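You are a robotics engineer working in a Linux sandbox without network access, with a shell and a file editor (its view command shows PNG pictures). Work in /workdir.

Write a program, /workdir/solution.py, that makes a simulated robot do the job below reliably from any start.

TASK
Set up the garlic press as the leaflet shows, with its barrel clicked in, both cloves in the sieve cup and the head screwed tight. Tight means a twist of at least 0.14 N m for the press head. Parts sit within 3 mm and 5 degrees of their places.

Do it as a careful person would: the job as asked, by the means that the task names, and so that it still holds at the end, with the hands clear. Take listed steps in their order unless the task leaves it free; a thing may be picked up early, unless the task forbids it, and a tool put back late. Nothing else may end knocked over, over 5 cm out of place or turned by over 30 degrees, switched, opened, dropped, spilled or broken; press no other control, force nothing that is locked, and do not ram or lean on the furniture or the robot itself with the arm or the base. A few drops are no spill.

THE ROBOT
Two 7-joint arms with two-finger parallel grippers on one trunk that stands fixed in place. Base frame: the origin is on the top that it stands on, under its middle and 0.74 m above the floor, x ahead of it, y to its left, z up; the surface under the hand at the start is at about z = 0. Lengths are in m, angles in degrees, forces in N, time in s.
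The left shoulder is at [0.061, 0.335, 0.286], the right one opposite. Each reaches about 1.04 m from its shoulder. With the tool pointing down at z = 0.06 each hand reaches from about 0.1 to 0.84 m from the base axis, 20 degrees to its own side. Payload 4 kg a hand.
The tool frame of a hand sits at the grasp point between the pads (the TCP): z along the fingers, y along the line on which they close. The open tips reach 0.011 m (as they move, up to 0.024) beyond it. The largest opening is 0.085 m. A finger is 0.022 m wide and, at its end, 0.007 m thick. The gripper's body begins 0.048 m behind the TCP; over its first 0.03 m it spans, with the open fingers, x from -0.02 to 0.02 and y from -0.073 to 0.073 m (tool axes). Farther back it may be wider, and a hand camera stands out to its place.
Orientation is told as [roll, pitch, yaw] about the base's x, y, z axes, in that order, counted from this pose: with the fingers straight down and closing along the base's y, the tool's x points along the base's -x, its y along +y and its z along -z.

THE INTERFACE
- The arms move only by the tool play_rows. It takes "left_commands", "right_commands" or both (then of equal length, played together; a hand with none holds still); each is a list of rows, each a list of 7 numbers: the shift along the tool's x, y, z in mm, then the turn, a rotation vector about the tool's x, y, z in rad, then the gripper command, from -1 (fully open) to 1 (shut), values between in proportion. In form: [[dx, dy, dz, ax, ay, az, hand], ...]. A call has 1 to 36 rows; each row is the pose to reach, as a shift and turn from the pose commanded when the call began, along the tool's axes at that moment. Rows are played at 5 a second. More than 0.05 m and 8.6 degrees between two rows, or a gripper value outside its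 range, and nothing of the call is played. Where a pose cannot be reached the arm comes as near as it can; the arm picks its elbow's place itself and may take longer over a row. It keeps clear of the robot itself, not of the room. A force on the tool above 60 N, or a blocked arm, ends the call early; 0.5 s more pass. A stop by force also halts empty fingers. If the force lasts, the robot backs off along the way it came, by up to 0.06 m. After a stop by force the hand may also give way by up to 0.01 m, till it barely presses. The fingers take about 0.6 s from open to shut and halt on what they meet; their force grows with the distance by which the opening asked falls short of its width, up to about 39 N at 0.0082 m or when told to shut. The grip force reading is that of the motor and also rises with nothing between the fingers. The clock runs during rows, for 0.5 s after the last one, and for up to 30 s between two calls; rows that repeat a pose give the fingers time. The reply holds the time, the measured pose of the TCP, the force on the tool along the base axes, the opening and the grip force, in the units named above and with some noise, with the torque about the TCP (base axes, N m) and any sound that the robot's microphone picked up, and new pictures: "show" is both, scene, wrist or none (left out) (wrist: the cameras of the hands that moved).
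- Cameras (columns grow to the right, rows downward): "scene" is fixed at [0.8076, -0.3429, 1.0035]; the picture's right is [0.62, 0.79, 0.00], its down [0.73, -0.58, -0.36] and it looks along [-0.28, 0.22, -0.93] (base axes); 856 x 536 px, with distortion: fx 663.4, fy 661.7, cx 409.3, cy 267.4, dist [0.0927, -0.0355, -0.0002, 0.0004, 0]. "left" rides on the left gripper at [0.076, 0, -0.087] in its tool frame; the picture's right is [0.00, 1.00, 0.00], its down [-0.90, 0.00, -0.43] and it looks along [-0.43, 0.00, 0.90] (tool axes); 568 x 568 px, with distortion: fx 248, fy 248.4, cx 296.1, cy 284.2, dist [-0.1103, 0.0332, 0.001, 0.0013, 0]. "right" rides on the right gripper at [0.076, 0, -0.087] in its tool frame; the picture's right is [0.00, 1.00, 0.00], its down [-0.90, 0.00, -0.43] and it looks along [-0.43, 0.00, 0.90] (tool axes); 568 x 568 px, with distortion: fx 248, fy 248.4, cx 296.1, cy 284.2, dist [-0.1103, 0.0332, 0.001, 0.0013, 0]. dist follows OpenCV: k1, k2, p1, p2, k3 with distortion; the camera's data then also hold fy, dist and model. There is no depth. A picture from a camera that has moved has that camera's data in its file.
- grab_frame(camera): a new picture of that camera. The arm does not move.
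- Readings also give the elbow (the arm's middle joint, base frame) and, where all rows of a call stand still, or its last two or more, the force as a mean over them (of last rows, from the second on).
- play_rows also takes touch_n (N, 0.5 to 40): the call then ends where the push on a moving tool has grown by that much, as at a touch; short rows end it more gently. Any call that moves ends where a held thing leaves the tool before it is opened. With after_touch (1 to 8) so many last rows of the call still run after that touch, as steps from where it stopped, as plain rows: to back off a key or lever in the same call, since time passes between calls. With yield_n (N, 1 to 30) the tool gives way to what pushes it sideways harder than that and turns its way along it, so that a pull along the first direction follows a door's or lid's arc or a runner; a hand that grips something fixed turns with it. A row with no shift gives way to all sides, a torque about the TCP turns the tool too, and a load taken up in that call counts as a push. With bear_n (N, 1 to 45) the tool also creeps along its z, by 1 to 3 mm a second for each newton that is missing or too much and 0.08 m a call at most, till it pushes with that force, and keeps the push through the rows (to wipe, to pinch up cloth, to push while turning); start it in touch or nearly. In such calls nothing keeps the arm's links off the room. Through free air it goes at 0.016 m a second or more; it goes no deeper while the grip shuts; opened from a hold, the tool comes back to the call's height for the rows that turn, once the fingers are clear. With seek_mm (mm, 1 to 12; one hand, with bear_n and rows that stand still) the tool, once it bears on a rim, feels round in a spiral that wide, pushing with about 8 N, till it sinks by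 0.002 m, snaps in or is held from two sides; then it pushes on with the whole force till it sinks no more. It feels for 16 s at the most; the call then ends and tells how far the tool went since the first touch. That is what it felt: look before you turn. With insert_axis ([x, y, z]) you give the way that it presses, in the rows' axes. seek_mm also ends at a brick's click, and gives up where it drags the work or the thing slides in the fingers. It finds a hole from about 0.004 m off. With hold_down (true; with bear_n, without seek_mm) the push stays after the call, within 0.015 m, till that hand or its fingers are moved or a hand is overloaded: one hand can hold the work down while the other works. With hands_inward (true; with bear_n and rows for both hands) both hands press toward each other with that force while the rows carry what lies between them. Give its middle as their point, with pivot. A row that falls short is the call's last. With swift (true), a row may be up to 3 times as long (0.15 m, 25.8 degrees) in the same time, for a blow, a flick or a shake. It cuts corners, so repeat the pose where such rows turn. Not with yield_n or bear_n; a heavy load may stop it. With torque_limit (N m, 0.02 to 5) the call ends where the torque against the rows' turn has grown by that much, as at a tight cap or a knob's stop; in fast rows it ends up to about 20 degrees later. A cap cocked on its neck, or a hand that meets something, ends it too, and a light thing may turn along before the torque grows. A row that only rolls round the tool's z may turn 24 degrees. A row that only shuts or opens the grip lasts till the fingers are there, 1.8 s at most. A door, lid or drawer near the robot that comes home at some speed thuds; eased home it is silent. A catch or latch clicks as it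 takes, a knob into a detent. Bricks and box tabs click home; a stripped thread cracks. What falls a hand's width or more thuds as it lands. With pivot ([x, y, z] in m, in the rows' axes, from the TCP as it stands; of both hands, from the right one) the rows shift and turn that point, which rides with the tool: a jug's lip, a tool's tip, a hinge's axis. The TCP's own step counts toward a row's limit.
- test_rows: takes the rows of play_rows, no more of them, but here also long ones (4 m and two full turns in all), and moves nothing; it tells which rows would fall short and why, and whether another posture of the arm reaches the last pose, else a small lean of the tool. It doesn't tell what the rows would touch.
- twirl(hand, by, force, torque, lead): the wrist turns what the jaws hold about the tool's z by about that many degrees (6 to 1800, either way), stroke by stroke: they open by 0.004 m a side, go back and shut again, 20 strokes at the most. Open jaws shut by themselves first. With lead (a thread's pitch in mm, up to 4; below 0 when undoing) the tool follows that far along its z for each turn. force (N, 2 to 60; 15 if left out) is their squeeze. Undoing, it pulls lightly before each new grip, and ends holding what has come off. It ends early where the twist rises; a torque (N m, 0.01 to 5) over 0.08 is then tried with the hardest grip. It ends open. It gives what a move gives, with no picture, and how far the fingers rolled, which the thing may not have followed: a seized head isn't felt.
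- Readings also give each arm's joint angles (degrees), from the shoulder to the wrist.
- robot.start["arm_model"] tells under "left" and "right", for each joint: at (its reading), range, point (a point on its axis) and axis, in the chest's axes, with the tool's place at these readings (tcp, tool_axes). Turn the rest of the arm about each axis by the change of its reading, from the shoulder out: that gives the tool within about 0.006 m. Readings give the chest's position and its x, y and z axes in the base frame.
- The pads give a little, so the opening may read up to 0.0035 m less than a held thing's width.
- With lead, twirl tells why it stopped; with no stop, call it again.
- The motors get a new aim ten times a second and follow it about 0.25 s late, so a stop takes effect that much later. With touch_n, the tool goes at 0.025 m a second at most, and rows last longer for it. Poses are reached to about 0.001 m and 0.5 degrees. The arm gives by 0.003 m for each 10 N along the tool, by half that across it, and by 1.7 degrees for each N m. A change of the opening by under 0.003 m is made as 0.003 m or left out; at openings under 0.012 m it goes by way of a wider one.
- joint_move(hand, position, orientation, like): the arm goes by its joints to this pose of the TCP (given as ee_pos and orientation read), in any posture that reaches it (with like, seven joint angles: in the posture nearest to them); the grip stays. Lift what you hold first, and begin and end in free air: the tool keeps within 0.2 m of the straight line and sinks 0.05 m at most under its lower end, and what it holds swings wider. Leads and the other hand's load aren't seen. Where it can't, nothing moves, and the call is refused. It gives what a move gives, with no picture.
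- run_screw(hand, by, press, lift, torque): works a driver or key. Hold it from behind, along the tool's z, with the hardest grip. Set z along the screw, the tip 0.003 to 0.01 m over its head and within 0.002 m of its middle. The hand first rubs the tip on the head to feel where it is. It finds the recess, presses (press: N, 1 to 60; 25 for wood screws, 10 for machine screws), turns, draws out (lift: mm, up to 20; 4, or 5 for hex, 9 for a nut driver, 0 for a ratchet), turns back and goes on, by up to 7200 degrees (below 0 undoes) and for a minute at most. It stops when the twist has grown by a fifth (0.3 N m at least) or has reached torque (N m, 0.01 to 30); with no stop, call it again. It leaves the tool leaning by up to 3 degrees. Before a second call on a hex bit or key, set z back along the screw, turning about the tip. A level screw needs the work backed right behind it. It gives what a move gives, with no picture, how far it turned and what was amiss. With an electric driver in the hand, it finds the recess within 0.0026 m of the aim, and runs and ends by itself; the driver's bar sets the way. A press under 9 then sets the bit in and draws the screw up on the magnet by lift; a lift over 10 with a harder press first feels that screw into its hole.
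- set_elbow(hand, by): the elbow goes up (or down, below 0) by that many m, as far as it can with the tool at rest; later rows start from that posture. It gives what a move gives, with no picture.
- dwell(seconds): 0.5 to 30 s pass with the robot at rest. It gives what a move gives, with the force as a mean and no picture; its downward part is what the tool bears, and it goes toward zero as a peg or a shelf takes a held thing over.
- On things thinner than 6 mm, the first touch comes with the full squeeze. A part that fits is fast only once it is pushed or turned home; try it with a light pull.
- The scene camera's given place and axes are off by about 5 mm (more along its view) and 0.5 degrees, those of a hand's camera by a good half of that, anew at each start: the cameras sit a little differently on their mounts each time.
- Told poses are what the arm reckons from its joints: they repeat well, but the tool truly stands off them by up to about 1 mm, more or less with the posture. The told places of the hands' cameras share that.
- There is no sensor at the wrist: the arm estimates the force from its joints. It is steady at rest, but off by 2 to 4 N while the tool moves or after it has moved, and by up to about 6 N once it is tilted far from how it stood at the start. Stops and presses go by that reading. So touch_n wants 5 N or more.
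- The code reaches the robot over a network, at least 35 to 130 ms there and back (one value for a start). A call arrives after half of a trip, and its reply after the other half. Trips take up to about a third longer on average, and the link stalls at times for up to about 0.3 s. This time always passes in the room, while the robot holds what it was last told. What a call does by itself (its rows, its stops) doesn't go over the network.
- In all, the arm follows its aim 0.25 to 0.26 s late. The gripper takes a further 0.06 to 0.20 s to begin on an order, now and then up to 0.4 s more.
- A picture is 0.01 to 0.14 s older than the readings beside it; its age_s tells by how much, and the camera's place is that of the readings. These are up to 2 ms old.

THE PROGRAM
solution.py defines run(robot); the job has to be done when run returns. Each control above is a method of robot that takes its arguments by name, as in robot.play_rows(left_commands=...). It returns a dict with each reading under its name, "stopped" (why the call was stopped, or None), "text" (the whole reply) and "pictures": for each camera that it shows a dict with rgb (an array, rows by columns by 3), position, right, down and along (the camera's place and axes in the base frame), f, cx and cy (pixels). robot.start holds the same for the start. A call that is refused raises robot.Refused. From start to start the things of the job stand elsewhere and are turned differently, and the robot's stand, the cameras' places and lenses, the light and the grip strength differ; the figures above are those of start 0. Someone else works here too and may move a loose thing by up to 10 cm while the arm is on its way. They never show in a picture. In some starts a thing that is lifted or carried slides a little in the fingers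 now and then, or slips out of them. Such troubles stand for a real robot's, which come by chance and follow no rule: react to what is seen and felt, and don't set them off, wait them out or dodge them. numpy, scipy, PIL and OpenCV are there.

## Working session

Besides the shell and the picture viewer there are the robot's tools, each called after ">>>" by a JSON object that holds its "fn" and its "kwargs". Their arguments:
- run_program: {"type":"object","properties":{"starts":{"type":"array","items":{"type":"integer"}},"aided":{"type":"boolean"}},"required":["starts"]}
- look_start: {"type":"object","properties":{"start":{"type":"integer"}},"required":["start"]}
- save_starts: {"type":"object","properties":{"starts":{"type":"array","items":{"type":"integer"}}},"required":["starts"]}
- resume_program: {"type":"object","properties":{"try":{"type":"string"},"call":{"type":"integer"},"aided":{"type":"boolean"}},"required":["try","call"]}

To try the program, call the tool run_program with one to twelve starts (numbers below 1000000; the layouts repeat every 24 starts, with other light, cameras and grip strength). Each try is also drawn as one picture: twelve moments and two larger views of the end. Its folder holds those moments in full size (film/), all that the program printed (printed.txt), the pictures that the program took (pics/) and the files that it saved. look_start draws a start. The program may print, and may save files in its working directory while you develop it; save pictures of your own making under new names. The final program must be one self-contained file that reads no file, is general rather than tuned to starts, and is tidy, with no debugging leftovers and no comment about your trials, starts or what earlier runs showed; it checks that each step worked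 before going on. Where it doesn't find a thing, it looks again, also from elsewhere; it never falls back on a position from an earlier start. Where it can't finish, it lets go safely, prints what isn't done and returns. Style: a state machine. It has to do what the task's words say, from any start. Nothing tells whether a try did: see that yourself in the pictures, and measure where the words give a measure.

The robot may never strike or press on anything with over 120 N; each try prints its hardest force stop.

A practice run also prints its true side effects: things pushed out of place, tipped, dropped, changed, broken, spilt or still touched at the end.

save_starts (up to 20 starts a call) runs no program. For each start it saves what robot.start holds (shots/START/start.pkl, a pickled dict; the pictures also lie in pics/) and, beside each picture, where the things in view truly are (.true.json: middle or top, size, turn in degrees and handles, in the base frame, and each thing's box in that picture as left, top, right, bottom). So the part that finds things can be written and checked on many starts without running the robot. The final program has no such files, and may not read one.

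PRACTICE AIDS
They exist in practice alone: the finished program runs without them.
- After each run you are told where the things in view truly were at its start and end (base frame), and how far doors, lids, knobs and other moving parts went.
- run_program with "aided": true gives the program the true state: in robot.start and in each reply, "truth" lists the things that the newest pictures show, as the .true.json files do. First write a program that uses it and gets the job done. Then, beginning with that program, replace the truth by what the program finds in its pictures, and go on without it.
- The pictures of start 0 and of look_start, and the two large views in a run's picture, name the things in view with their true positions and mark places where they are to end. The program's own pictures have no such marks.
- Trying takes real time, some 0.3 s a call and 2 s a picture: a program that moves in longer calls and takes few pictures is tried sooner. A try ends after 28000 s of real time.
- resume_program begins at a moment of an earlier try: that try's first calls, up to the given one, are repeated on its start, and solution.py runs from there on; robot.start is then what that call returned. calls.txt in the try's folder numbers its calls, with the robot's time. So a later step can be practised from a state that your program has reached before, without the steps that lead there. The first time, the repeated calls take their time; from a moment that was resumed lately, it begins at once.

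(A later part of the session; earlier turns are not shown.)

```bash
cd /workdir && sed -n 250,480p src/h_job.py
```

```text
        return State.RELEASE

    def carry(self):
        self.room.travel(self.arm, self.place.hover)
        return State.FIT if self.place.seats else State.SET_DOWN

    def set_down(self):
        """Put the part on the table, to take it again with a better grip."""
        arm, part = self.arm, self.part
        view = self.eyes.look(arm)
        part.upset = not self.eyes.in_hand(view, arm)
        self.eyes.update(view)
        target = part.shape.resting(pose(self.place.target[:3, :3]), apply(self.place.target, part.shape.middle[None])[0])
        if not arm.move(raised(target, 0.012) @ inv(arm.hold), touch_n=10):
            arm.move(raised(target, -0.002) @ inv(arm.hold), pace=0.004, touch_n=6)
        return State.RELEASE

    def fit(self):
        {"barrel": self.fit_barrel, "clove": self.line_up}.get(self.part.kind, self.fit_plain)()
        self.part.seated = True
        return State.FASTEN

    def fasten(self):
        """Screw or press the part home. A barrel that sticks high up is let go instead, so that it can sink."""
        if self.part.kind == "barrel" and self.height() > self.home() + 0.004:
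            return State.RELEASE
        if self.part.kind == "head" and not self.tight:
            self.screw()
        if self.part.kind in ("barrel", "head"):
            self.press_home()
        return State.RELEASE

    def release(self):
        arm, part = self.arm, self.part
        arm.load = None
        arm.jaws(self.pick.grip.opening)
        arm.move(backed(arm.T, 0.06))
        if part.seated:
            return State.CHECK
        self.room.put(part, settled(part.shape, part.T), 0.008)
        part.rest = lean(part.T)
        return State.NEXT

    def check(self):
        """See that the part sits where it should; in doubt, look from other sides too."""
        arm, part, poses = self.arm, self.part, []
        self.room.put(part, self.seat(self.home()), 0.0)
        arm.jaws(WIDE)
        for _ in range(3):
            view = self.look_at(part.middle(), 0.2, [arm], slant=0 if part.kind == "clove" else 22, unlike=poses)
            poses.append(arm.T)
            if self.stand not in self.eyes.update(view):
                raise Trouble("the stand isn't seen under the hand")
            if part.kind != "clove" and self.eyes.is_in_place(view, part):
                return State.NEXT
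            if part.kind == "clove" and self.eyes.garlic(view) > self.garlic + 0.06:
                self.garlic = self.eyes.garlic(view)
                return State.NEXT
        part.seated, part.lost, part.upset, self.turned, self.tight = False, True, True, 0.0, False
        raise Trouble(f"the {part.name} doesn't sit where it should")

    def recover(self):
        """After a trouble: put down what is held, or back off with empty fingers."""
        arm = self.arm
        if arm is None:
            return State.NEXT if self.part else State.SURVEY
        if arm.load and self.part.seated:
            return State.RELEASE
        if arm.load:
            arm.move(raised(arm.T, 0.03))
            pick = self.pick._replace(hold=arm.hold, hover=arm.q)
            self.place = self.planner.upright(self.part, pick) or self.planner.lying(self.part, pick)
            if self.place is None:
                raise Trouble(f"there is no room to put the {self.part.name} down")
            return State.CARRY
        if arm.opening > arm.asked + 0.003:
            arm.jaws(arm.opening + 0.012)
        for _ in range(3):
            if self.room.tool_gaps(arm.T[None], tool_points(arm.opening))[0] < 0.04:
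                arm.move(backed(arm.T, 0.03))
        arm.jaws(WIDE)
        return State.CHECK if self.part and self.part.seated and not self.stand.lost else State.NEXT

    def finish(self):
        """Leave the hands empty and clear."""
        arm = self.arm
        if arm and arm.load:
            arm.move(raised(arm.T, -apply(arm.load.T, arm.load.shape.points)[:, 2].min()), touch_n=6)
            arm.load = None
            arm.jaws(self.pick.grip.opening)
            arm.move(backed(arm.T, 0.06))
        self.use(None)
        return State.DONE

    # -- putting the parts in ----------------------------------------------------

    def seat(self, height):
        """The part's pose at a height on the axis of what takes it, turned about as it is now."""
        below = {"barrel": "yoke", "sieve cup": "barrel", "clove": "barrel", "head": "barrel"}.get(self.part.kind, "stand")
        base = self.things[below]
        top = apply(inv(self.stand.T) @ base.T, base.shape.high[None] * UP)[0]
        spin = heading((inv(self.stand.T) @ self.part.T)[:3, 0])
        spin -= wrap(spin, 180) if self.part.kind == "yoke" or self.part.kind == "head" and not self.part.seated else 0
        return self.stand.T @ shift(top[0], top[1], height) @ turn(2, spin)

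    def home(self):
        """The height at which the part should sit by now."""
        seat = SEATS[self.part.kind]
        return seat.home + (self.part.kind == "head") * (seat.release - seat.home) * max(0, 1 - self.turned / self.THREAD)

    def line_up(self):
        """Bring the held part down to just over its seat, going by pictures of both."""
        arm, seat = self.arm, SEATS[self.part.kind]
        for rise in (0.014, 0.004):
            view = self.eyes.look(arm)
            if not self.eyes.in_hand(view, arm):
                raise Trouble(f"the {self.part.name} isn't seen in the fingers")
            if self.stand not in self.eyes.update(view):
                raise Trouble("the stand isn't seen under the hand")
            if np.linalg.norm((self.seat(0) - self.part.T)[:2, 3]) > 0.015:
                raise Trouble("the stand has moved")
            arm.move(self.seat(seat.entry + rise) @ inv(arm.hold), pace=0.01)

    def height(self):
        return (inv(self.stand.T) @ self.part.T)[2, 3]

    def lower(self, height, force):
        """Lower the held part till it is at a height or meets that force. Returns its height."""
        self.arm.move(self.seat(height) @ inv(self.arm.hold), pace=0.004, touch_n=force)
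        return self.height()

    def enter(self, aim, enough):
        """Lower the held part into its seat toward a height, till it gets at least as low as `enough`."""
        arm = self.arm
        for attempt in range(3):
            self.line_up()
            if self.lower(aim, 8) < enough:
                return
            if attempt:
                arm.stay(2, bear_n=10, seek_mm=3, insert_axis=(-arm.T[2, :3]).tolist())
                if self.lower(aim, 8) < enough:
                    return
            arm.move(raised(arm.T, SEATS[self.part.kind].entry + 0.025 - self.height()))
        raise Trouble(f"the {self.part.name} won't go in")

    def fit_plain(self):
        seat = SEATS[self.part.kind]
        self.enter(seat.release - 0.002 * (seat.release - seat.home < 0.005), seat.release + 0.003)

    def spin(self, degrees, pace=8.0, **feel):
        """Turn the hand clockwise about the part's axis. Returns the angle that it went, and
        whether a twist stopped it."""
        arm, before = self.arm, self.arm.T
        axis = shift(*self.part.T[:3, 3]) @ turn(2, heading(self.part.T[:3, 0]))
        tool = inv(arm.hold) if arm.load else inv(axis) @ arm.T
        way = axis @ turn(2, -np.linspace(0, degrees, 2 + int(abs(degrees) / pace))[1:]) @ tool
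        stopped = arm.play([*way, way[-1]], **feel)
        return degrees / 2 + wrap(heading(before[:3, 0]) - heading(arm.T[:3, 0]) - degrees / 2), stopped

    def fit_barrel(self):
        """Turn the barrel on the yoke, pressing lightly, till its hexagon drops in."""
        arm, shoulder = self.arm, 0.070
        self.enter(shoulder - 0.007, shoulder + 0.004)
        step = math.copysign(11, -arm.chain.wound(arm.q))
        for aside in [(0, 0), *ring(0.001, 5)]:
            for _ in range(6):
                if self.height() < shoulder - 0.004:
                    self.lower(SEATS["barrel"].home, 15)
                    return
                self.spin(step, pace=1.5, bear_n=7)
            step = -step
            arm.move(shift(*aside, 0.003) @ self.seat(shoulder) @ inv(arm.hold))
        raise Trouble("the barrel's hexagon doesn't drop in")

    def press_home(self):
        """Press down, ever harder, till the barrel is heard to click."""
        arm = self.arm
        for force in (32, 45):
            if not self.clicked:
                arm.stay(6, bear_n=force)
        if not self.clicked:
            arm.move(raised(arm.T, -0.015), pace=0.001, touch_n=40)
        if not self.clicked:
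            raise Trouble("the barrel doesn't click in")

    def screw(self):
        """Screw the head down. Toward the thread's end it goes by short strokes, till its handle
        is seen to stay behind the fingers as they slip round it. A stroke that the twist has
        stopped doesn't count: the hand then springs back and takes the head along."""
        arm, stalls = self.arm, 0
        while self.turned < 2 * self.THREAD and stalls < 4:
            stroke = 15 if stalls else np.clip(self.THREAD - 45 - self.turned, 15, 180)
            if arm.chain.wound(arm.q) > (55 if stroke > 40 else 115):
                self.regrip()
            elif stalls:
                self.regrip(0)
            stroke, handle = min(stroke, 135 - arm.chain.wound(arm.q)), heading(arm.hold[:3, 0])
            went, stopped = self.spin(stroke, 8 if stroke > 15 else 3, bear_n=8, torque_limit=0.6 if stroke > 15 else 1.3)
            if not self.eyes.in_hand(self.eyes.look(arm), arm, twisted=True):
                raise Trouble("the head isn't seen in the fingers")
            behind = abs(wrap(heading(arm.hold[:3, 0]) - handle, 180))
            self.turned += went - behind
            stalls = stalls + 1 if behind > 7 or stopped else 0
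            if behind > max(7, went - 4) and not stopped and self.turned > self.THREAD - 90:
                self.tight = True
                return
        raise Trouble("the head jams on its thread" if stalls else "the head's thread doesn't take", 3)

    def regrip(self, back=180):
        """Let go of the head, turn the wrist back over its handle and take it again, square to the handle."""
        arm, head = self.arm, self.part
        arm.load, head.T = None, self.seat(self.home())
        arm.jaws(WIDE)
        arm.move(raised(arm.T, 0.018))
        self.spin(-back)
        target = min(head.T @ turn(2, BOTH_WAYS) @ self.pick.grip.at, key=lambda T: gap(arm.T, T)[1])
        arm.move(target, touch_n=9)
        arm.jaws(0.0)
        arm.load, arm.hold = head, inv(arm.T) @ head.T


def run(robot):
    Job(robot).run()
```

```bash
cd /workdir && cat src/g_plans.py
```

```text
# ----------------------------------------------------------------------------
# Grips, and plans to take a part to its seat
# ----------------------------------------------------------------------------

# For each part, the height of its origin over the table: where it first meets the press,
# where the fingers let it go, and where it ends.
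Seat = namedtuple("Seat", "entry release home spins")
ANY_SPIN, BOTH_WAYS = np.arange(0, 360, 15), np.array([0, 180])
SEATS = {"catch cup": Seat(0.021, 0.015, 0.015, ANY_SPIN), "yoke": Seat(0.093, 0.075, 0.075, BOTH_WAYS),
         "barrel": Seat(0.080, 0.058, 0.058, ANY_SPIN), "sieve cup": Seat(0.116, 0.088, 0.061, ANY_SPIN),
         "clove": Seat(0.123, 0.122, 0.070, ANY_SPIN), "head": Seat(0.116, 0.109, 0.105, BOTH_WAYS)}

# `at` is the tool's pose in the part's frame, good under each of the `spins` about the part's z.
Grip = namedtuple("Grip", "at width opening spins seats cost")


def make_grip(kind, tip, tilt, width, spins, seats, cost=0.0, spare=16, turned=FLAT):
    """A grip with the middle of the fingertips at `tip` (mm), leaning about the closing line."""
    at = backed(shift(*np.array(tip) / 1000) @ turned @ turn(1, tilt) @ TOOL_DOWN, finger_reach(width / 1000))
    opening = min(width + spare, 85)
    points = np.vstack([hand_points(round(width + 3))] + [hand_points(round(opening)) - back * UP for back in (0, 0.015)])
    clear = distances(SHAPES[kind], FLAT, apply(turn(2, spins) @ at, points)).min(1) > 0.0002
    return Grip(at, width / 1000, opening / 1000, np.array(spins)[clear], seats, cost + 0.5 * bool(tilt) + (tilt / 90) ** 2)


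def round_grips(kind, width, level, tilts, seats_up_to=-1, cost=0.0):
    """Grips across a round part; the pads reach down (from below: up) to the level."""
    for tilt in tilts:
        sine = math.sin(math.radians(tilt))
        tip = (-8 * sine, 0, level + 11 * abs(sine) * (1 if abs(tilt) <= 90 else -1))
        yield make_grip(kind, tip, tilt, width, ANY_SPIN, abs(tilt) <= seats_up_to, cost)


def end_grip(kind, length):
    """A grip from end to end, for a part that has rolled up against something."""
    return make_grip(kind, (0, -4, length / 2), 0, length, ANY_SPIN, False, 2.0, turned=turn(0, 90))


@lru_cache(None)
def grips(kind):
    above, below = np.arange(-90, 91, 15), np.r_[105:181:15, -165:-104:15]
    if kind == "catch cup":
        found = [*round_grips(kind, 53, 13, above, 30), *round_grips(kind, 53, 28, below)]
    elif kind == "sieve cup":
        found = [*round_grips(kind, 40, 30, above, 45), *round_grips(kind, 40, 20, below), end_grip(kind, 44)]
    elif kind == "barrel":
        found = [*round_grips(kind, 46.6, 27.5, above, 0), *round_grips(kind, 58, 35, below), end_grip(kind, 58)]
    elif kind == "head":
        found = [make_grip(kind, (0, 0, 4.8), 0, 54, BOTH_WAYS, True),
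                 *round_grips(kind, 25.2, 16.5, (45, 60, 75, 90, -60, -75, -90)),
                 *round_grips(kind, 54, 17, below, cost=0.5), *round_grips(kind, 54, -3, (75, 90, -75, -90), cost=0.5)]
    elif kind == "yoke":
        found = []
        for tilt in range(-60, 61, 15):
            sine, cosine = math.sin(math.radians(tilt)), math.cos(math.radians(tilt))
            along, level = -11 * np.sign(tilt) * cosine, -3.5 + 11 * abs(sine)
            found.append(make_grip(kind, (along, 0, level), tilt, 72, BOTH_WAYS, abs(tilt) <= 30))
            for end in (1, -1):
                found.append(make_grip(kind, (54 * end + along, 0, level), tilt, 32, BOTH_WAYS, abs(tilt) <= 15, 1.5))
    else:
        found = [make_grip(kind, (-3, 0, level + 6 * abs(math.sin(math.radians(tilt)))), tilt, 14.5, BOTH_WAYS, True,
                           cost + (abs(about) + abs(roll)) / 20, 9, turn(2, about) @ turn(0, roll))
                 for level, cost in ((-5, 0.0), (-4, 0.5), (-3, 1.3), (-1, 3.0)) for tilt in range(-60, 61, 15)
                 for about, roll in ((0, 0), (20, 0), (-20, 0), (0, 20), (0, -20), (0, 35), (0, -35))]
    return [grip for grip in found if len(grip.spins)]


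@lru_cache(None)
def hooks():
    """Ways to put the shut fingers into the yoke's hexagon."""
    angles = np.radians(np.arange(-45, 46, 15))
    return [make_grip("yoke", (-11 * np.sign(a) * math.cos(a), 0, -3 + 11 * abs(math.sin(a))), math.degrees(a), 0, ANY_SPIN,
                      False, spare=0) for a in angles]


def jaw_points(grip):
    """Points on the gripper both open and closed on the part."""
    closed = tool_points(grip.width)
    return np.vstack([tool_points(grip.opening), closed[closed[:, 2] > 0.005]])


def over_table(shape, grip, side):
    """Whether the hand keeps off the table when the part rests on it with its axis at that lean."""
    tool = shape.resting(turn(1, side), (0, 0)) @ grip.at
    return lean(tool) > 95 and apply(tool, jaw_points(grip))[:, 2].min() > 0.0005


def upright_leans(kind):
    """The leans at which a part may be let go and then stands upright."""
    return (0, -15, 15, -30, 30) if kind == "head" else (0,)


def seating_grips(kind):
    return [grip for grip in grips(kind) if grip.seats]


@lru_cache(None)
def standing_grips(kind):
    """The grips with which a part can be stood on the table."""
    return [grip for grip in grips(kind) if any(over_table(SHAPES[kind], grip, side) for side in upright_leans(kind))]


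def settled(shape, T):
    """How a part ends up that is let go on the table at a pose: from a small lean it tips upright."""
    R = pose(T[:3, :3])
    if lean(R) < 45:
        R = twist(np.r_[0, 0, 0, math.radians(lean(R)) * unit(np.cross(R[:3, 2], UP))]) @ R
    return shape.resting(R, apply(T, shape.middle[None])[0])


# `hold` is the part's pose in the tool frame; `target` is where the part is to be put.
Pick = namedtuple("Pick", "cost arm grip hold hover")
Place = namedtuple("Place", "cost target hover seats")


class Planner:
    """Chooses an arm and a grip, and where to put a part down if it needs another grip."""

    APPROACH = 0.09
    LIFT = 0.035

    def __init__(self, room):
        self.room = room
        self.failed = []        # tool poses at which something went wrong

    def shunned(self, tools):
        """What it costs to set out again for poses like those at which something went wrong."""
        return sum(2 * np.exp(-np.sum(((tools - T) * [1.5, 1.5, 1.5, 15]) ** 2, (-2, -1))) for T in self.failed)

    def picks(self, arm, part, allowed):
        """For each grip the best way for an arm to take the part with it, the best first."""
        room, tools, costs, used, served = self.room, [], [], [], set()
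        for grip in allowed:
            poses = part.T @ turn(2, grip.spins) @ grip.at
            poses = poses[(lean(poses) > 95) & (np.abs(poses[:, 2, 1]) < 0.72)]
            gaps = room.tool_gaps(poses, jaw_points(grip), (part,)) if len(poses) else np.zeros(0)
            for T, clearance in zip(poses[gaps > 0.0005], gaps[gaps > 0.0005]):
                tools.append(T)
                used.append(grip)
                costs.append(grip.cost + ((180 - lean(T)) / 60) ** 2 + 6 * T[2, 1] ** 2 + max(0, 1 - clearance / 0.008)
                             + self.shunned(backed(T, self.APPROACH)))
        for cost, number, q in room.postures(arm, np.array(tools), arm.q, np.array(costs), (part,)) if tools else ():
            T, grip = tools[number], used[number]
            if id(grip) in served:
                continue
            way = arm.chain.follow(q, backed(T, self.APPROACH))
            if (room.is_clear(arm, way, tool_points(grip.opening), 0.0, (part,))
                    and room.is_clear(arm, arm.chain.follow(q, raised(T, self.LIFT)), tool_points(grip.width), 0.0, (part,))):
                served.add(id(grip))
                yield Pick(cost, arm, grip, inv(T) @ part.T, way[-1])

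    def places(self, part, pick, targets, costs, rise, seats):
        """Those of the targets that the arm can lower the held part to from `rise` above, the best first."""
        room, arm, grip, tools = self.room, pick.arm, pick.grip, targets @ inv(pick.hold)
        gaps = room.tool_gaps(tools, jaw_points(grip), (part,))
        good = np.flatnonzero(gaps > 0.0003)
        costs = costs + np.maximum(0, 1 - gaps / 0.008) + 0.5 * (tools[:, 2, 0] < -0.3) + self.shunned(raised(tools, rise))
        for cost, number, q in room.postures(arm, tools[good], pick.hover, costs[good], (part,), True) if len(good) else ():
            T = tools[good[number]]
            way = arm.chain.follow(q, raised(T, rise))
            if (room.is_clear(arm, way, tool_points(grip.width), 0.0, (part,))
                    and room.is_clear(arm, arm.chain.follow(q, backed(T, 0.06)), tool_points(grip.opening), 0.0, (part,))
                    and (not seats or part.kind not in ("barrel", "head") or self.can_spin(arm, part, q))):
                yield Place(cost, targets[good[number]], way[-1], seats)

    def can_spin(self, arm, part, q):
        """Whether the wrist is free to turn as far as this part needs."""
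        T, points, wound = arm.chain.forward(q[None])[0][0], tool_points(WIDE), arm.chain.wound(q)
        turns = (150 - wound, -110 - wound) if part.kind == "head" else (math.copysign(70, -wound),)
        return all(self.room.is_clear(arm, arm.chain.follow(q, *(T @ turn(2, np.linspace(0, by, 5)))),
                                      points[points[:, 2] < 0], 0.0, (part,)) for by in turns)

    def at_seat(self, part, pick):
        seat = SEATS[part.kind]
        targets = self.room.things["stand"].T @ shift(z=seat.release) @ turn(2, seat.spins)
        rise = max(seat.entry, 0.09) + 0.025 - seat.release
        return next(self.places(part, pick, targets, np.zeros(len(targets)), rise, True), None)

    def on_table(self, part, pick, attitudes, then=None):
        """A free spot to put the part down at in one of the attitudes, given with their costs,
        and where it can be taken again with one of the grips `then`."""
        spots = self.room.free_spots(part)
        for R, extra in attitudes if spots else ():
            poses = np.array([part.shape.resting(turn(2, yaw) @ R, spot) for spot, _ in spots for yaw in ANY_SPIN])
            costs = np.repeat([cost + extra for _, cost in spots], len(ANY_SPIN))
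            for place in islice(self.places(part, pick, poses, costs, self.LIFT, False), 0, 40, 4):
                if then is None or self.can_take(part, settled(part.shape, place.target), then):
                    return place
        return None

    def can_take(self, part, T, allowed, to_seat=False):
        """Whether an arm could take the part with one of these grips if it were at T."""
        now, part.T = part.T, T
        possible = any(not to_seat or self.at_seat(part, pick)
                       for arm in self.room.arms for pick in islice(self.picks(arm, part, allowed), 2))
        part.T = now
        return possible

    def leaning(self, part, pick, sides):
        """The attitudes, with their costs, in which the held part leans that far about the closing line."""
        closing = turn(2, 90 - heading(inv(pick.hold)[:3, 1]))
        return [(turn(1, side) @ closing, abs(side) / 10) for side in sides if over_table(part.shape, pick.grip, side)]

    def upright(self, part, pick):
        return self.on_table(part, pick, self.leaning(part, pick, upright_leans(part.kind)), seating_grips(part.kind))

    def lying(self, part, pick):
        side = lean(RESTS[part.kind][1][0])
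        attitudes = [(pose(part.T[:3, :3]), 0.0)] if 45 < lean(part.T) < 135 else self.leaning(part, pick, (side, -side))
        return self.on_table(part, pick, attitudes, standing_grips(part.kind))

    def dragged(self, part, pick):
        """A place to which the hooked part can be drawn over the table, and from which it can be taken."""
        room, arm, tool = self.room, pick.arm, part.T @ inv(pick.hold)
        inward, rim = heading((0.4, 0) - part.T[:2, 3]), part.shape.skin(0.009)
        for distance in (0.1, 0.16, 0.22):
            for aside in (0, -20, 20, -40, 40, -60, 60):
                step = distance * turn(2, inward + aside)[:3, 0]
                swept = apply(part.T, rim) + np.linspace(0, 1, 12)[:, None, None] * step
                gaps = np.min([distances(shape, T, swept).min(1) - doubt for shape, T, doubt in room.obstacles((part,))], 0)
                end = shift(*step) @ tool
                if (gaps.min() > min(gaps[0] - 0.002, 0.02)
                        and room.is_clear(arm, arm.chain.follow(pick.hover, tool, end, backed(end, 0.06)), tool_points(0), 0.0, (part,))
                        and self.can_take(part, shift(*step * (1 - 0.025 / distance)) @ part.T, seating_grips(part.kind), True)):
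                    return Place(10 * distance, shift(*step) @ part.T, None, False)
        return None

    def outlook(self, arm, point, distance, slant=0, unlike=()):
        """A posture in which the arm's camera sees a point from about that far and at about that
        slant from above, with the hand turned unlike in the given poses; and its cost."""
        room, points = self.room, tool_points(arm.opening)
        turns = np.array([turn(2, yaw) @ turn(1, pitch) @ TOOL_DOWN
                          for yaw in ANY_SPIN for pitch in (-10, 5, -25, 20, -40, 35, 50, 65)])
        sight = turn(1, -12)[:3, 2]
        tools = np.vstack([shift(*point) @ turns @ shift(*(-far * sight - arm.mount[:3, 3]))
                           for far in (distance, distance + 0.06)])
        eyes = (tools @ arm.mount)[:, :3, 3]
        costs = ((np.degrees(np.arccos(unit(eyes - point)[:, 2])) - slant) / 25) ** 2 + np.repeat([0, 1], len(turns))
        costs += self.shunned(tools)
        for T in unlike:
            costs += 6 * np.maximum(0, tools[:, :3, 1] @ T[:3, 1])
        screens = [(shape, T, 0.03) for shape, T, _ in room.screens()[:-2]]
        good = np.flatnonzero(room.tool_gaps(tools, points) > 0.025)
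        for cost, number, q in room.postures(arm, tools[good], arm.q, costs[good]):
            eye = eyes[good[number]]
            if not hidden(point + 0.07 * unit(eye - point)[None], eye, screens)[0]:
                return cost, q
        return np.inf, None

    def plan(self, part, extra):
        """The pick and the place: at the seat if that can be done, else drawn nearer or upright on a handy
        spot, else lying there; a seated part is only taken hold of. `extra` is each arm's added cost."""
        if part.seated:
            picks = [pick for arm in self.room.arms for pick in self.picks(arm, part, seating_grips(part.kind))]
            return min(picks, key=lambda pick: pick.cost + extra[pick.arm], default=None), None
        steps = [(self.at_seat, seating_grips(part.kind)), (self.upright, standing_grips(part.kind))]
        if part.kind == "yoke" and part.T[2, 3] < 0.007:
            steps.insert(1, (self.dragged, hooks()))
        if lean(part.T) > 45:
            steps.append((self.lying, grips(part.kind)))
        for place_for, allowed in steps:
            best = (np.inf, None, None)
            for arm in sorted(self.room.arms, key=extra.get):
                for pick in islice(self.picks(arm, part, allowed), 8):
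                    if pick.cost + extra[arm] + 0.5 > best[0]:
                        break
                    place = place_for(part, pick)
                    if place and pick.cost + place.cost + extra[arm] < best[0]:
                        best = pick.cost + place.cost + extra[arm], pick, place
            if best[1]:
                return best[1:]
        return None, None
```

```bash
cd /workdir && cat src/c_arm.py; cat dev/lib.py dev/stress.py dev/devtail.py
```

```text
# ----------------------------------------------------------------------------
# The arms
# ----------------------------------------------------------------------------

class Trouble(Exception):
    """A step went wrong in a way that another attempt may put right."""

    def __init__(self, what, weight=1):
        super().__init__(what)
        self.weight = weight


class Dropped(Trouble):
    """The held thing has left the fingers."""


def euler_zyz(R):
    return np.degrees(np.stack([np.arctan2(R[..., 1, 2], R[..., 0, 2]), np.arccos(np.clip(R[..., 2, 2], -1, 1)),
                                np.arctan2(R[..., 2, 1], -R[..., 2, 0])], -1))


class Chain:
    """Kinematics of one arm; joint angles are in degrees and come in stacks."""

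    UPPER, FORE, HAND = 0.4208, 0.3143, 0.3095
    SWIVELS = np.radians([0, -15, 15, -30, 30, -50, 50, -70, 70])

    def __init__(self, start, side):
        model = start["arm_model"][side]
        chest = pose(np.transpose(start["chest axes"]), start["chest position"])
        self.zero = np.array(model["at"])
        self.low, self.high = np.transpose(model["range"])
        self.points = apply(chest, np.array(model["point"]))
        self.axes = unit(np.array(model["axis"]) @ chest[:3, :3].T)
        self.tool = chest @ pose(Rotation.from_matrix(np.transpose(model["tool_axes"])).as_matrix(), model["tcp"])
        self.shoulder = np.r_[self.points[0, :2], self.points[1, 2]]
        self.sense = np.sign(self.axes[0, 2])
        self.cross = np.cross(np.eye(3), self.axes[:, None])

    def wound(self, q):
        """How far the last joint of a posture stands turned clockwise, seen along the fingers."""
        return q[6] * np.sign(self.axes[6] @ self.tool[:3, 2])

    def forward(self, q):
        """Tool poses, and a point on each joint's axis with that axis."""
        a = np.radians(q - self.zero)[..., None, None]
        steps = np.tile(np.eye(4), q.shape + (1, 1))
        steps[..., :3, :3] += np.sin(a) * self.cross + (1 - np.cos(a)) * (self.cross @ self.cross)
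        steps[..., :3, 3] = self.points - (steps[..., :3, :3] @ self.points[..., None])[..., 0]
        for j in range(1, 7):
            steps[:, j] = steps[:, j - 1] @ steps[:, j]
        turned = steps[..., :3, :3]
        return (steps[:, 6] @ self.tool, (turned @ self.points[..., None])[..., 0] + steps[..., :3, 3],
                (turned @ self.axes[..., None])[..., 0])

    def solve(self, targets, q, rounds=12):
        """The postures nearest to q that reach the targets, and which of them do."""
        for _ in range(rounds):
            T, points, axes = self.forward(q)
            miss = np.c_[targets[:, :3, 3] - T[:, :3, 3],
                         Rotation.from_matrix(targets[:, :3, :3] @ T[:, :3, :3].swapaxes(1, 2)).as_rotvec()]
            reached = np.linalg.norm(miss * [1, 1, 1, 0.1, 0.1, 0.1], axis=1) < 0.0003
            if reached.all():
                break
            J = np.concatenate([np.cross(axes, T[:, None, :3, 3] - points), axes], 2)
            step = np.degrees(J @ np.linalg.solve(J.swapaxes(1, 2) @ J + 1e-4 * np.eye(6), miss[..., None]))[..., 0]
            step /= np.maximum(1, np.abs(step).max(1, keepdims=True) / 15)
            q = np.clip(q + step, self.low + 3, self.high - 3)
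        return q, reached

    def follow(self, q, *targets):
        """Postures along straight ways from posture q through the targets, or None."""
        way, T = [q[None]], self.forward(q[None])[0][0]
        for target in targets:
            distance, angle = gap(T, target)
            for T in between(T, target, 1 + int(distance / 0.012 + angle / 12)):
                q, reached = self.solve(T[None], way[-1])
                if not reached[0] or np.abs(q - way[-1]).max() > 20:
                    return None
                way.append(q)
        return np.vstack(way)

    def postures(self, targets):
        """Rough postures for the targets: the number of the target of each, and the angles."""
        wrist = targets[:, :3, 3] - self.HAND * targets[:, :3, 2] - self.shoulder
        span = np.linalg.norm(wrist, axis=1)
        which = np.flatnonzero((span > 0.245) & (span < 0.733))
        wrist, span = wrist[which, None], span[which, None, None]
        out = wrist / span
        above = unit(UP - out * out[..., 2:])
        aside = np.cos(self.SWIVELS)[:, None] * above + np.sin(self.SWIVELS)[:, None] * np.cross(above, out)
        along = (self.UPPER ** 2 - self.FORE ** 2 + span ** 2) / (2 * span)
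        elbow = along * out + np.sqrt(self.UPPER ** 2 - along ** 2) * aside
        upper, fore = elbow / self.UPPER, (wrist - elbow) / self.FORE
        hinge = unit(np.cross(upper, fore))
        bend = np.degrees(np.arccos(np.sum(upper * fore, -1, keepdims=True)))
        first = euler_zyz(np.stack([np.cross(hinge, upper), hinge, upper], -1))
        last = euler_zyz(np.stack([np.cross(hinge, fore), hinge, fore], -2) @ targets[which, None, :3, :3] * [-1, -1, 1])
        s = self.sense
        q = np.array([np.concatenate([a, bend, b], -1) for a in (first, first * [1, -1, 1] + [180, 0, 180])
                      for b in (last, last * [1, -1, 1] + [180, 0, 180])])
        q = wrap(q * [s, 1, -s, 1, -s, 1, -s]).reshape(-1, 7)
        which = np.tile(np.repeat(which, len(self.SWIVELS)), 4)
        allowed = np.all((q > self.low + 3) & (q < self.high - 3), 1)
        return which[allowed], q[allowed]

    def strain(self, q):
        """How awkward postures are: twisted, near a joint's end or near a singularity."""
        room = np.minimum(q - self.low, self.high - q)
        return (np.sum((q * [1 / 150, 0, 1 / 70, 0, 1 / 110, 0, 1 / 300]) ** 2, 1)
                + np.sum(np.maximum(0, 1 - room / [25, 15, 25, 18, 25, 15, 30]) ** 2, 1) * 3
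                + np.maximum(0, 1 - np.abs(q[:, 5]) / 20) ** 2)

    def balls(self, T, joints):
        """Centres of the balls that cover the arm and its hand; their radii are BALLS."""
        shoulder = np.broadcast_to(self.shoulder, joints[:, 0].shape)
        corners = [shoulder * [1, 1, 0.2], shoulder, joints[:, 3], joints[:, 5], T[:, :3, 3] - 0.175 * T[:, :3, 2]]
        links = [a + (b - a) * (i + 1) / count for a, b, count in zip(corners, corners[1:], (4, 8, 6, 3))
                 for i in range(count)]
        return np.concatenate([np.stack(links, 1), apply(T, HAND_BALLS[:, :3])], 1)


HAND_BALLS = np.array([(0, 0, -0.125, 0.05), (0, 0.03, -0.065, 0.05), (0, -0.03, -0.065, 0.05), (0, 0.03, -0.01, 0.035),
                       (0, -0.03, -0.01, 0.035), (0.055, 0.02, -0.15, 0.036), (0.055, -0.02, -0.15, 0.036),
                       (0.08, 0, -0.097, 0.03)])
BALLS = np.r_[[0.055] * 3, 0.065, [0.052] * 7, 0.06, [0.048] * 5, 0.052, [0.043] * 3, HAND_BALLS[:, 3]]
LINKS = len(BALLS) - len(HAND_BALLS)
WIDE = 0.085


class Arm:
    """One arm with its gripper and camera, and what it last reported."""

    def __init__(self, robot, side, ear):
        self.robot, self.side, self.ear = robot, side, ear
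        self.chain = Chain(robot.start, side)
        self.read(robot.start)
        self.asked = WIDE
        self.mount = inv(self.T) @ camera_pose(robot.start["pictures"][side])
        self.calibrated = False
        self.load, self.hold = None, None
        self.goal = self.T      # where it last set out for

    def read(self, reply):
        side = self.side + "_"
        turned = Rotation.from_euler("xyz", reply[side + "orientation"], degrees=True).as_matrix()
        self.T = pose(turned @ TOOL_DOWN[:3, :3], reply[side + "ee_pos"])
        self.q = np.array(reply[side + "joint angles"], float)
        self.opening, self.squeeze = reply[side + "gripper_width"], reply[side + "gripper_force"]

    def call(self, control, **arguments):
        """Use a control that moves the arm. Returns whether a touch or a twist ended it."""
        try:
            reply = getattr(self.robot, control)(**arguments)
        except self.robot.Refused as refusal:
            raise Trouble(f"a move of the {self.side} arm was refused: {refusal}") from None
        self.read(reply)
        self.ear(reply["text"])
        stop = reply["stopped"] or ""
        if self.load:
            self.load.T = self.T @ self.hold
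            if "left the tool" in stop:
                raise Dropped(f"the {self.load.name} slipped out of the fingers")
        expected = "asked" in stop or "left the tool" in stop or "seek_mm" in arguments
        if "out of reach" in reply["text"] or stop and not expected:
            raise Trouble(f"the {self.side} arm stopped short: {stop or 'out of reach'}", 3 if stop else 1)
        return bool(stop)

    def play(self, way, **feel):
        """Go through poses, one a row. Returns whether a touch or a twist ended the move."""
        for first in range(0, len(way), 36):
            begin = way[first - 1] if first else self.T
            rows = [[*map(float, untwist(inv(begin) @ T) * [1000, 1000, 1000, 1, 1, 1]), 1 - 2 * self.asked / WIDE]
                    for T in way[first:first + 36]]
            if self.call("play_rows", **{self.side + "_commands": rows}, **feel):
                return True
        return False

    def stay(self, rows, **feel):
        self.play([self.T] * rows, **feel)

    def move(self, target, pace=0.02, **feel):
        """Go straight to a pose by at most `pace` a row."""
        distance, angle = gap(self.T, target)
        return self.play([*between(self.T, target, max(1, math.ceil(max(distance / pace, angle / 6)))), target], **feel)

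    def jaws(self, opening):
        self.asked = float(np.clip(opening, 0.0, WIDE))
        self.stay(3)

    def swing(self, q):
        """Go by the joints to a posture."""
        target = self.chain.forward(q[None])[0][0]
        angles = Rotation.from_matrix((target @ TOOL_DOWN)[:3, :3]).as_euler("xyz", degrees=True)
        self.call("joint_move", hand=self.side, position=target[:3, 3].tolist(), orientation=angles.tolist(), like=q.tolist())
        if gap(self.T, target)[0] > 0.01:
            raise Trouble(f"the {self.side} arm did not arrive")
# offline access to the sources
import glob,json,pickle,sys,time
for _f in sorted(glob.glob('/workdir/src/*.py')):
    exec(compile(open(_f).read(),_f,'exec'),globals())
np.set_printoptions(precision=4,suppress=True,linewidth=200)
def start(n): return pickle.load(open(f'/workdir/shots/{n}/start.pkl','rb'))
def loadpic(path):
    d=json.load(open(path[:-4]+'.json')); d['rgb']=cv2.imread(path)[:,:,::-1].copy(); return d
NAMES={'press stand':'stand','steel catch cup':'catch cup','press yoke':'yoke','steel sieve cup':'sieve cup','brass barrel':'barrel','press head':'head','leaflet':'leaflet','white saucer':'saucer','plump garlic clove':'clove'}
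def truth(n):
    out={}
    for cam in ('left','right','scene'):
        k=0
        for t in json.load(open(f'/workdir/shots/{n}/pics/000_{cam}.true.json'))['things']:
            name=NAMES.get(t['name'])
            if name=='leaflet' and abs(t['centre'][2]-0.133)>0.01: continue
            if name=='clove':
                if any(np.allclose(t['centre'],o['centre']) for o in out.values()): continue
                name='second clove' if 'first clove' in out else 'first clove'
            if name: out[name]=t
    return out
def true_pose(name,t):
    c=np.array(t['centre']); R=turn(2,t['yaw'])
    if name=='head': R=R@turn(1,90)
    if 'clove' in name: R=R@turn(2,90)
    sh=SHAPES['clove' if 'clove' in name else name]
    return shift(*c)@R@shift(*-sh.middle)
class FakeRobot:
    class Refused(Exception): pass
    def __init__(s,st): s.start=st
def montage(ims,cols,out):
    h=max(i.shape[0] for i in ims); w=max(i.shape[1] for i in ims); rows=(len(ims)+cols-1)//cols
    M=np.zeros((rows*h,cols*w,3),np.uint8)
    for k,i in enumerate(ims): M[k//cols*h:k//cols*h+i.shape[0],k%cols*w:k%cols*w+i.shape[1]]=i
    cv2.imwrite(out,M[:,:,::-1])
def classmap(v):
    col={'green':(0,255,0),'brass':(255,128,0),'pale':(0,128,255),'garlic':(255,255,0)}
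    im=sum(v.tints[k][...,None]*np.array(c) for k,c in col.items())+v.table[...,None]*70
    fr=cv2.resize(v.free.astype(np.uint8),tuple(v.size),interpolation=0)
    im=np.clip(im,0,255)*(0.35+0.65*fr[...,None])
    return im.astype(np.uint8)
def wrist_view(path,opening=85,extra=()):
    p=loadpic(path); side='left' if 'left' in path else 'right'
    st=start(0); a=Arm(FakeRobot(st),side,None)
    T=camera_pose(p); tool=T@inv(a.mount)
    v=View(p,T,[(hand_shape(opening),tool,0.002)]+list(extra)); v.tool=tool
    return v
def overlay(im,v,shape,T,col=(255,0,0),k=1):
    P,D,_,_=outline(v,[(shape,FLAT)],T)
    for u in v.project(apply(T,P)): cv2.circle(im,tuple(np.round((u*k+(k-1)/2)*16).astype(int)),8 if k==1 else 14,col,-1,cv2.LINE_AA,4)
def robot_screens(st,cam):
    rb=FakeRobot(st); arms=[Arm(rb,s,None) for s in('left','right')]
    screens=[(MAST,np.eye(4),0.01)]
    for a in arms:
        b=a.chain.balls(*a.chain.forward(a.q[None])[:2])[0]; b=np.vstack([b[0]*[1,1,0.2],b]); B=np.r_[0.055,BALLS]
        if a.side==cam: screens+=[(Balls(b[:LINKS],B[:LINKS]),np.eye(4),0.005),(hand_shape(85),a.T,0.002)]
        else: screens.append((Balls(b,B),np.eye(4),0.005))
    return screens
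def true_room(n,doubt=0.001):
    st=start(n); rb=FakeRobot(st); arms=[Arm(rb,s,None) for s in('left','right')]; room=Room(arms)
    tr={}
    for m in (n%24,n%24+24):
        if m<40: tr.update(truth(m))
    for k,t in tr.items():
        T=true_pose(k,t)
        if 'clove' in k: T[2,3]=0.0112
        else: T[2,3]-=apply(T,room.things[k].shape.points)[:,2].min()
        room.put(room.things[k],T,0.01 if k=='leaflet' else doubt)
    return room
def set_q(arm,q): arm.q=np.array(q,float); arm.T=arm.chain.forward(arm.q[None])[0][0]

def rundir(r): return r if '/' in str(r) else glob.glob(f'/workdir/runs/{int(str(r).split("_")[0]):03d}_start{str(r).split("_")[1] if "_" in str(r) else "*"}')[0]
def looks(r): return pickle.load(open(rundir(r)+'/looks.pkl','rb'))
def picfile(r,n):
    d=rundir(r); return [f for f in sorted(glob.glob(d+'/pics/*.png'),key=lambda f:int(f.split('/')[-1].split('_')[0])) if '/000_' not in f][looks(r)[n]['order']-len(looks(r))]
def moment(r,n):
    """room, eyes, arm, view as at picture n of a run"""
    d=rundir(r); L=looks(r)[n]; st=pickle.load(open(d+'/calls.pkl','rb'))[0][2]
    rb=FakeRobot(st); arms=[Arm(rb,s,None) for s in('left','right')]; room=Room(arms)
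    for k,t in L['things'].items(): room.things[k].__dict__.update(t)
    for a,x in zip(arms,L['arms']): a.__dict__.update(x); a.load=x['load'] and room.things[x['load']]
    arm={'left':arms[0],'right':arms[1]}.get(L['side'])
    v=View(loadpic(picfile(r,n)),L['T'],room.screens(arm)); v.error=L['error']; v.truth=L['truth']
    return room,Eyes(rb,room),arm,v
def showfit(v,parts,T,screens=(),size=400,margin=1.25):
    """zoomed crop; green = supported edge points, red = unsupported"""
    P,D,_,_=outline(v,parts,T,screens); u,nrm=v.across(apply(T,P),D@T[:3,:3].T)
    miss,clear=v.nearest_edges(u,nrm,1.5); sup=clear*ramp(np.abs(miss),1.6,0.8)
    c=(u.min(0)+u.max(0))/2; half=np.ptp(u,axis=0).max()/2*margin; k=size/2/half
    M=np.array([[k,0,size/2-k*c[0]],[0,k,size/2-k*c[1]]]); im=cv2.warpAffine(v.rgb.astype(np.uint8),M,(size,size),flags=cv2.INTER_CUBIC); raw=im.copy()
    for p,s_ in zip(u@M[:,:2].T+M[:,2],sup): cv2.circle(im,tuple(np.round(p*16).astype(int)),18,(int(255*(1-s_)),int(255*s_),0),-1,cv2.LINE_AA,4)
    return raw,im
def job_at(r,n,state=None):
    d=rundir(r); st=pickle.load(open(d+'/calls.pkl','rb'))[0][2]
    snap=[x for x in pickle.load(open(d+'/snaps.pkl','rb')) if x[0]==n and (not state or x[1]==state)][0]
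    job=Job(FakeRobot(st)); dd=pickle.loads(snap[2])
    def live(x):
        if isinstance(x, tuple) and x and isinstance(x[0], str):
            if x[0] == '@arm': return next(a for a in job.arms if a.side == x[1])
            if x[0] == '@thing': return job.things[x[1]]
            if x[0] == '@nt': return globals()[x[1]](*[live(v) for v in x[2]])
            if x[0] == '@counter': return Counter({live(k): v for k, v in x[1]})
        return [live(v) for v in x] if isinstance(x, list) else x
    for o, f in [(job, dd['job']), (job.planner, dd['planner']), *zip(job.arms, dd['arms']), *((job.things[k], f) for k, f in dd['things'].items())]:
        o.__dict__.update({k: live(v) for k, v in f.items()})
    return job

# ---- drop test (development only): let go of parts in mid-air, once each
import random as _random
_DROP = {}
_old_call = Arm.call
def _call(self, control, **k):
    r = _old_call(self, control, **k)
    job, part = _S['job'], self.load
    if part and not part.seated and not _RESUME and _SNAPS[-1][1] in ('carry', 'fit'):
        if not _DROP:
            g = _random.Random(repr(job.robot.start['right_joint angles']) + repr(job.robot.start['pictures']['scene']['position']))
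            _DROP.update({n: g.choice([1, 1, 2, 3, 4, 99, 99, 99]) for n in ORDER})
        _DROP[part.name] -= 1
        if _DROP[part.name] == 0 and (_SNAPS[-1][1] == 'carry' or job.height() > SEATS[part.kind].entry + 0.008):
            _log('DROPTEST', part.name, _p(part.T)); print('drop', part.name, _S['n'])
            self.load, asked = None, self.asked
            self.jaws(self.opening + 0.012); self.jaws(asked); self.load = part
            raise Dropped(f"the {part.name} slipped out of the fingers")
    return r
Arm.call = _call


# ======== development only ========
import pickle as _pickle, time as _time, traceback as _tb
_LOG = open("log.txt", "w")
_CALLS = []
_S = dict(n=0, t=0.0, job=None, truth={})
np.set_printoptions(precision=4, suppress=True, linewidth=200)
def _log(*a):
    print(f"[{_S['n']:3d} {_S['t']:6.1f}]", *a, file=_LOG, flush=True)
def _p(T):
    return f"({1000*T[0,3]:.1f},{1000*T[1,3]:.1f},{1000*T[2,3]:.1f}) lean{lean(T):.1f} yaw{heading(T[:3,0] if lean(T) < 45 else T[:3,2]):.1f}"
_NAMES={'press stand':'stand','steel catch cup':'catch cup','press yoke':'yoke','steel sieve cup':'sieve cup','brass barrel':'barrel','press head':'head','leaflet':'leaflet','white saucer':'saucer','plump garlic clove':'clove'}
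def _err(thing, T=None):
    T = thing.T if T is None else T
    c = apply(T, thing.shape.middle[None])[0]
    ts = [t for t in _S['truth'] if _NAMES.get(t['name']) == thing.kind]
    if not ts: return ''
    t = min(ts, key=lambda t: np.linalg.norm(c - t['centre']))
    return f"  ERR{np.round(1000*(c-t['centre']),1)} true tilt{t['tilt']} yaw{t['yaw']}"
class _Robot:
    def __init__(s, robot):
        s.r, s.start, s.Refused = robot, _RESUME['start'] if _RESUME else robot.start, robot.Refused
        _CALLS.append(('start', {}, s.strip(s.start)))
    def strip(s, r):
        r = dict(r); r['pictures'] = {k: {a: b for a, b in v.items() if a != 'rgb'} for k, v in r.get('pictures', {}).items()}
        return r
    def __getattr__(s, name):
        def f(**kw):
            try: r = getattr(s.r, name)(**kw)
            except s.Refused as e:
                _CALLS.append((name, kw, str(e))); _log('   REFUSED', name, e); raise
            _S['n'] += 1; _S['t'] = r.get('t', _S['t']); _CALLS.append((name, kw, s.strip(r)))
            if name == 'grab_frame':
                _S['truth'] = r.get('truth', []); _log('   pic', kw['camera'])
            else:
                side = kw.get('hand') or ('left' if 'left_commands' in kw else 'right')
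                more = {k: v for k, v in kw.items() if k not in ('left_commands', 'right_commands', 'hand', 'position', 'orientation', 'like')}
                heard = [l for l in r['text'].splitlines() if 'heard' in l or 'out of reach' in l or name == 'twirl' and not l.startswith(('left', 'right', 'chest', 't:'))]
                _log('   ', name[:5], side[0], len(kw.get(side + '_commands', [])), more or '', np.round(np.array(r[side + '_ee_pos']) * 1000, 1).tolist(), r[side + '_orientation'], 'F', r[side + '_force'], 'Mz', r[side + '_moment'][2],
                     'w', r[side + '_gripper_width'], r[side + '_gripper_force'], 'q7', r[side + '_joint angles'][6], (r['stopped'] or '')[:60], *heard)
            return r
        return f
def _wrap(cls, name, after=None, before=None):
    old = getattr(cls, name)
    def f(self, *a, **k):
        b = before(self, *a, **k) if before else None
        r = old(self, *a, **k)
        try:
            if after: after(self, r, b, *a, **k)
        except Exception as e: _log('LOGERR', name, repr(e))
        return r
    setattr(cls, name, f)
_SNAPS = []
_RESUME = None
def _freeze(job, state):
    def plain(x):
        if isinstance(x, Arm): return ('@arm', x.side)
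        if isinstance(x, Thing): return ('@thing', x.name)
        if isinstance(x, tuple) and hasattr(x, '_fields'): return ('@nt', type(x).__name__, [plain(v) for v in x])
        if isinstance(x, Counter): return ('@counter', [(plain(k), v) for k, v in x.items()])
        if isinstance(x, Exception): return str(x)
        if isinstance(x, list): return [plain(v) for v in x]
        return x
    def fields(o, skip): return {k: plain(v) for k, v in o.__dict__.items() if k not in skip}
    return (_S['n'], state, _pickle.dumps(dict(
        job=fields(job, ('robot', 'arms', 'room', 'eyes', 'planner', 'things', 'stand')), planner=fields(job.planner, ('room',)),
        arms=[fields(a, ('robot', 'ear', 'chain')) for a in job.arms], things={k: fields(t, ('shape',)) for k, t in job.things.items()})))
def _thaw(job, blob):
    d = _pickle.loads(blob)
    def live(x):
        if isinstance(x, tuple) and x and isinstance(x[0], str):
            if x[0] == '@arm': return next(a for a in job.arms if a.side == x[1])
            if x[0] == '@thing': return job.things[x[1]]
            if x[0] == '@nt': return globals()[x[1]](*[live(v) for v in x[2]])
            if x[0] == '@counter': return Counter({live(k): v for k, v in x[1]})
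        return [live(v) for v in x] if isinstance(x, list) else x
    for o, f in [(job, d['job']), (job.planner, d['planner']), *zip(job.arms, d['arms']), *((job.things[k], f) for k, f in d['things'].items())]:
        o.__dict__.update({k: live(v) for k, v in f.items()})
def _state(name):
    old = getattr(Job, name)
    def f(self):
        _log('STATE', name.upper(), self.part.name if self.part else ''); _SNAPS.append(_freeze(self, name))
        try: return old(self)
        except Trouble as t:
            _log('TROUBLE', name, repr(t)); print(f"{_S['n']}:{name}: {t}"); raise
    setattr(Job, name, f)
for _s in State:
    if _s is not State.DONE: _state(_s.name.lower())
_old_fit = fit
def fit(views, parts, T, *a, **k):
    r = _old_fit(views, parts, T, *a, **k); _S['fit'] = r[0]; _S.setdefault('fits', []).append(r[0])
    if len(views) > 1: _S['multi'] = r[0]
    return r
def _f(f): return f"m{f.match:.2f} s{f.seen:.2f} M{f.merit:.1f}"
def _clear(*a, **k): _S['fits'] = []
_wrap(Eyes, 'follow', lambda s, r, b, v, t: _S['fits'] and (r is False or t is _S['job'].part or t.kind == 'stand') and _log('      follow', t.name, r, _f(_S['fit']), _p(_S['fit'].T), f'd{1000*t.doubt:.1f}', _err(t, _S['fit'].T)), _clear)
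_wrap(Eyes, 'search', lambda s, r, b, v, w, *a: [_log('      search', t.name, 'LOST' if t.lost else ''.join(_f(f) for f in _S['fits'] if f.T is t.T) + ' ' + _p(t.T) + _err(t)) for t in w], _clear)
_wrap(Eyes, 'in_hand', lambda s, r, b, v, arm, **k: _S['fits'] and _log('      in_hand', r, _f(max(_S['fits'][:-1], key=lambda f: f.merit)), _f(_S['fits'][-1]), 'vs nominal', np.round(untwist(arm.hold @ inv(_S['job'].pick.hold)) * [1000, 1000, 1000, 57.3, 57.3, 57.3], 1), _p(arm.load.T), _err(arm.load)), _clear)
_wrap(Eyes, 'calibrate', lambda s, r, b, arm, v: _log('      calibrated', np.round(untwist(inv(b) @ arm.mount) * [1000, 1000, 1000, 57.3, 57.3, 57.3], 2), _f(_S['multi'])), lambda s, arm, v: (_clear(), arm.mount)[1])
_wrap(Eyes, 'garlic', lambda s, r, b, v: _log('      garlic', round(float(r), 3)))
_wrap(Eyes, 'is_in_place', lambda s, r, b, v, t: _log('      measure', t.name, [_f(f) + ' ' + _p(inv(t.T) @ f.T) for f in _S['fits']], _err(t)), _clear)
_wrap(Planner, 'plan', lambda s, r, b, part, e: r[1] and _log('      plan', r[0].arm.side, f"w{1000*r[0].grip.width:.0f} a{180-lean(r[0].grip.at):.0f} tilt{180-lean(part.T@inv(r[0].hold)):.0f} c{r[0].cost:.1f}+{r[1].cost:.1f}", 'SEAT' if r[1].seats else 'STAGE', _p(r[1].target)))
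_LOOKS = {}
def _snap(eyes, view, b, arm=None):
    _LOOKS[_S['n']] = dict(order=len(_LOOKS), side=arm.side if arm else 'scene', T=view.T.copy(), error=view.error, truth=_S['truth'],
        arms=[dict(T=a.T, q=a.q, opening=a.opening, mount=a.mount, calibrated=a.calibrated, load=a.load and a.load.name, hold=a.hold) for a in eyes.room.arms],
        things={k: dict(T=t.T, doubt=t.doubt, lost=t.lost, seated=t.seated) for k, t in eyes.room.things.items()})
_wrap(Eyes, 'look', _snap)
def run(robot):
    t0 = _time.process_time(); w0 = _time.time()
    try:
        job = _S['job'] = Job(_Robot(robot))
        if _RESUME:
            _S['n'] = _RESUME['n']; _thaw(job, _RESUME['blob']); _CALLS.extend([None] * _S['n'])
            if 'experiment' in globals(): experiment(job)
            else: job.run(State[_RESUME['state'].upper()])
        else: job.run()
    except Exception:
        _log(_tb.format_exc()); print(_tb.format_exc()[-500:])
    finally:
        _pickle.dump(_CALLS, open('calls.pkl', 'wb')); _pickle.dump(_LOOKS, open('looks.pkl', 'wb')); _pickle.dump(_SNAPS, open('snaps.pkl', 'wb'))
        print(f"calls {_S['n']} robot {_S['t']:.0f}s cpu {_time.process_time()-t0:.0f}s wall {_time.time()-w0:.0f}s")
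```

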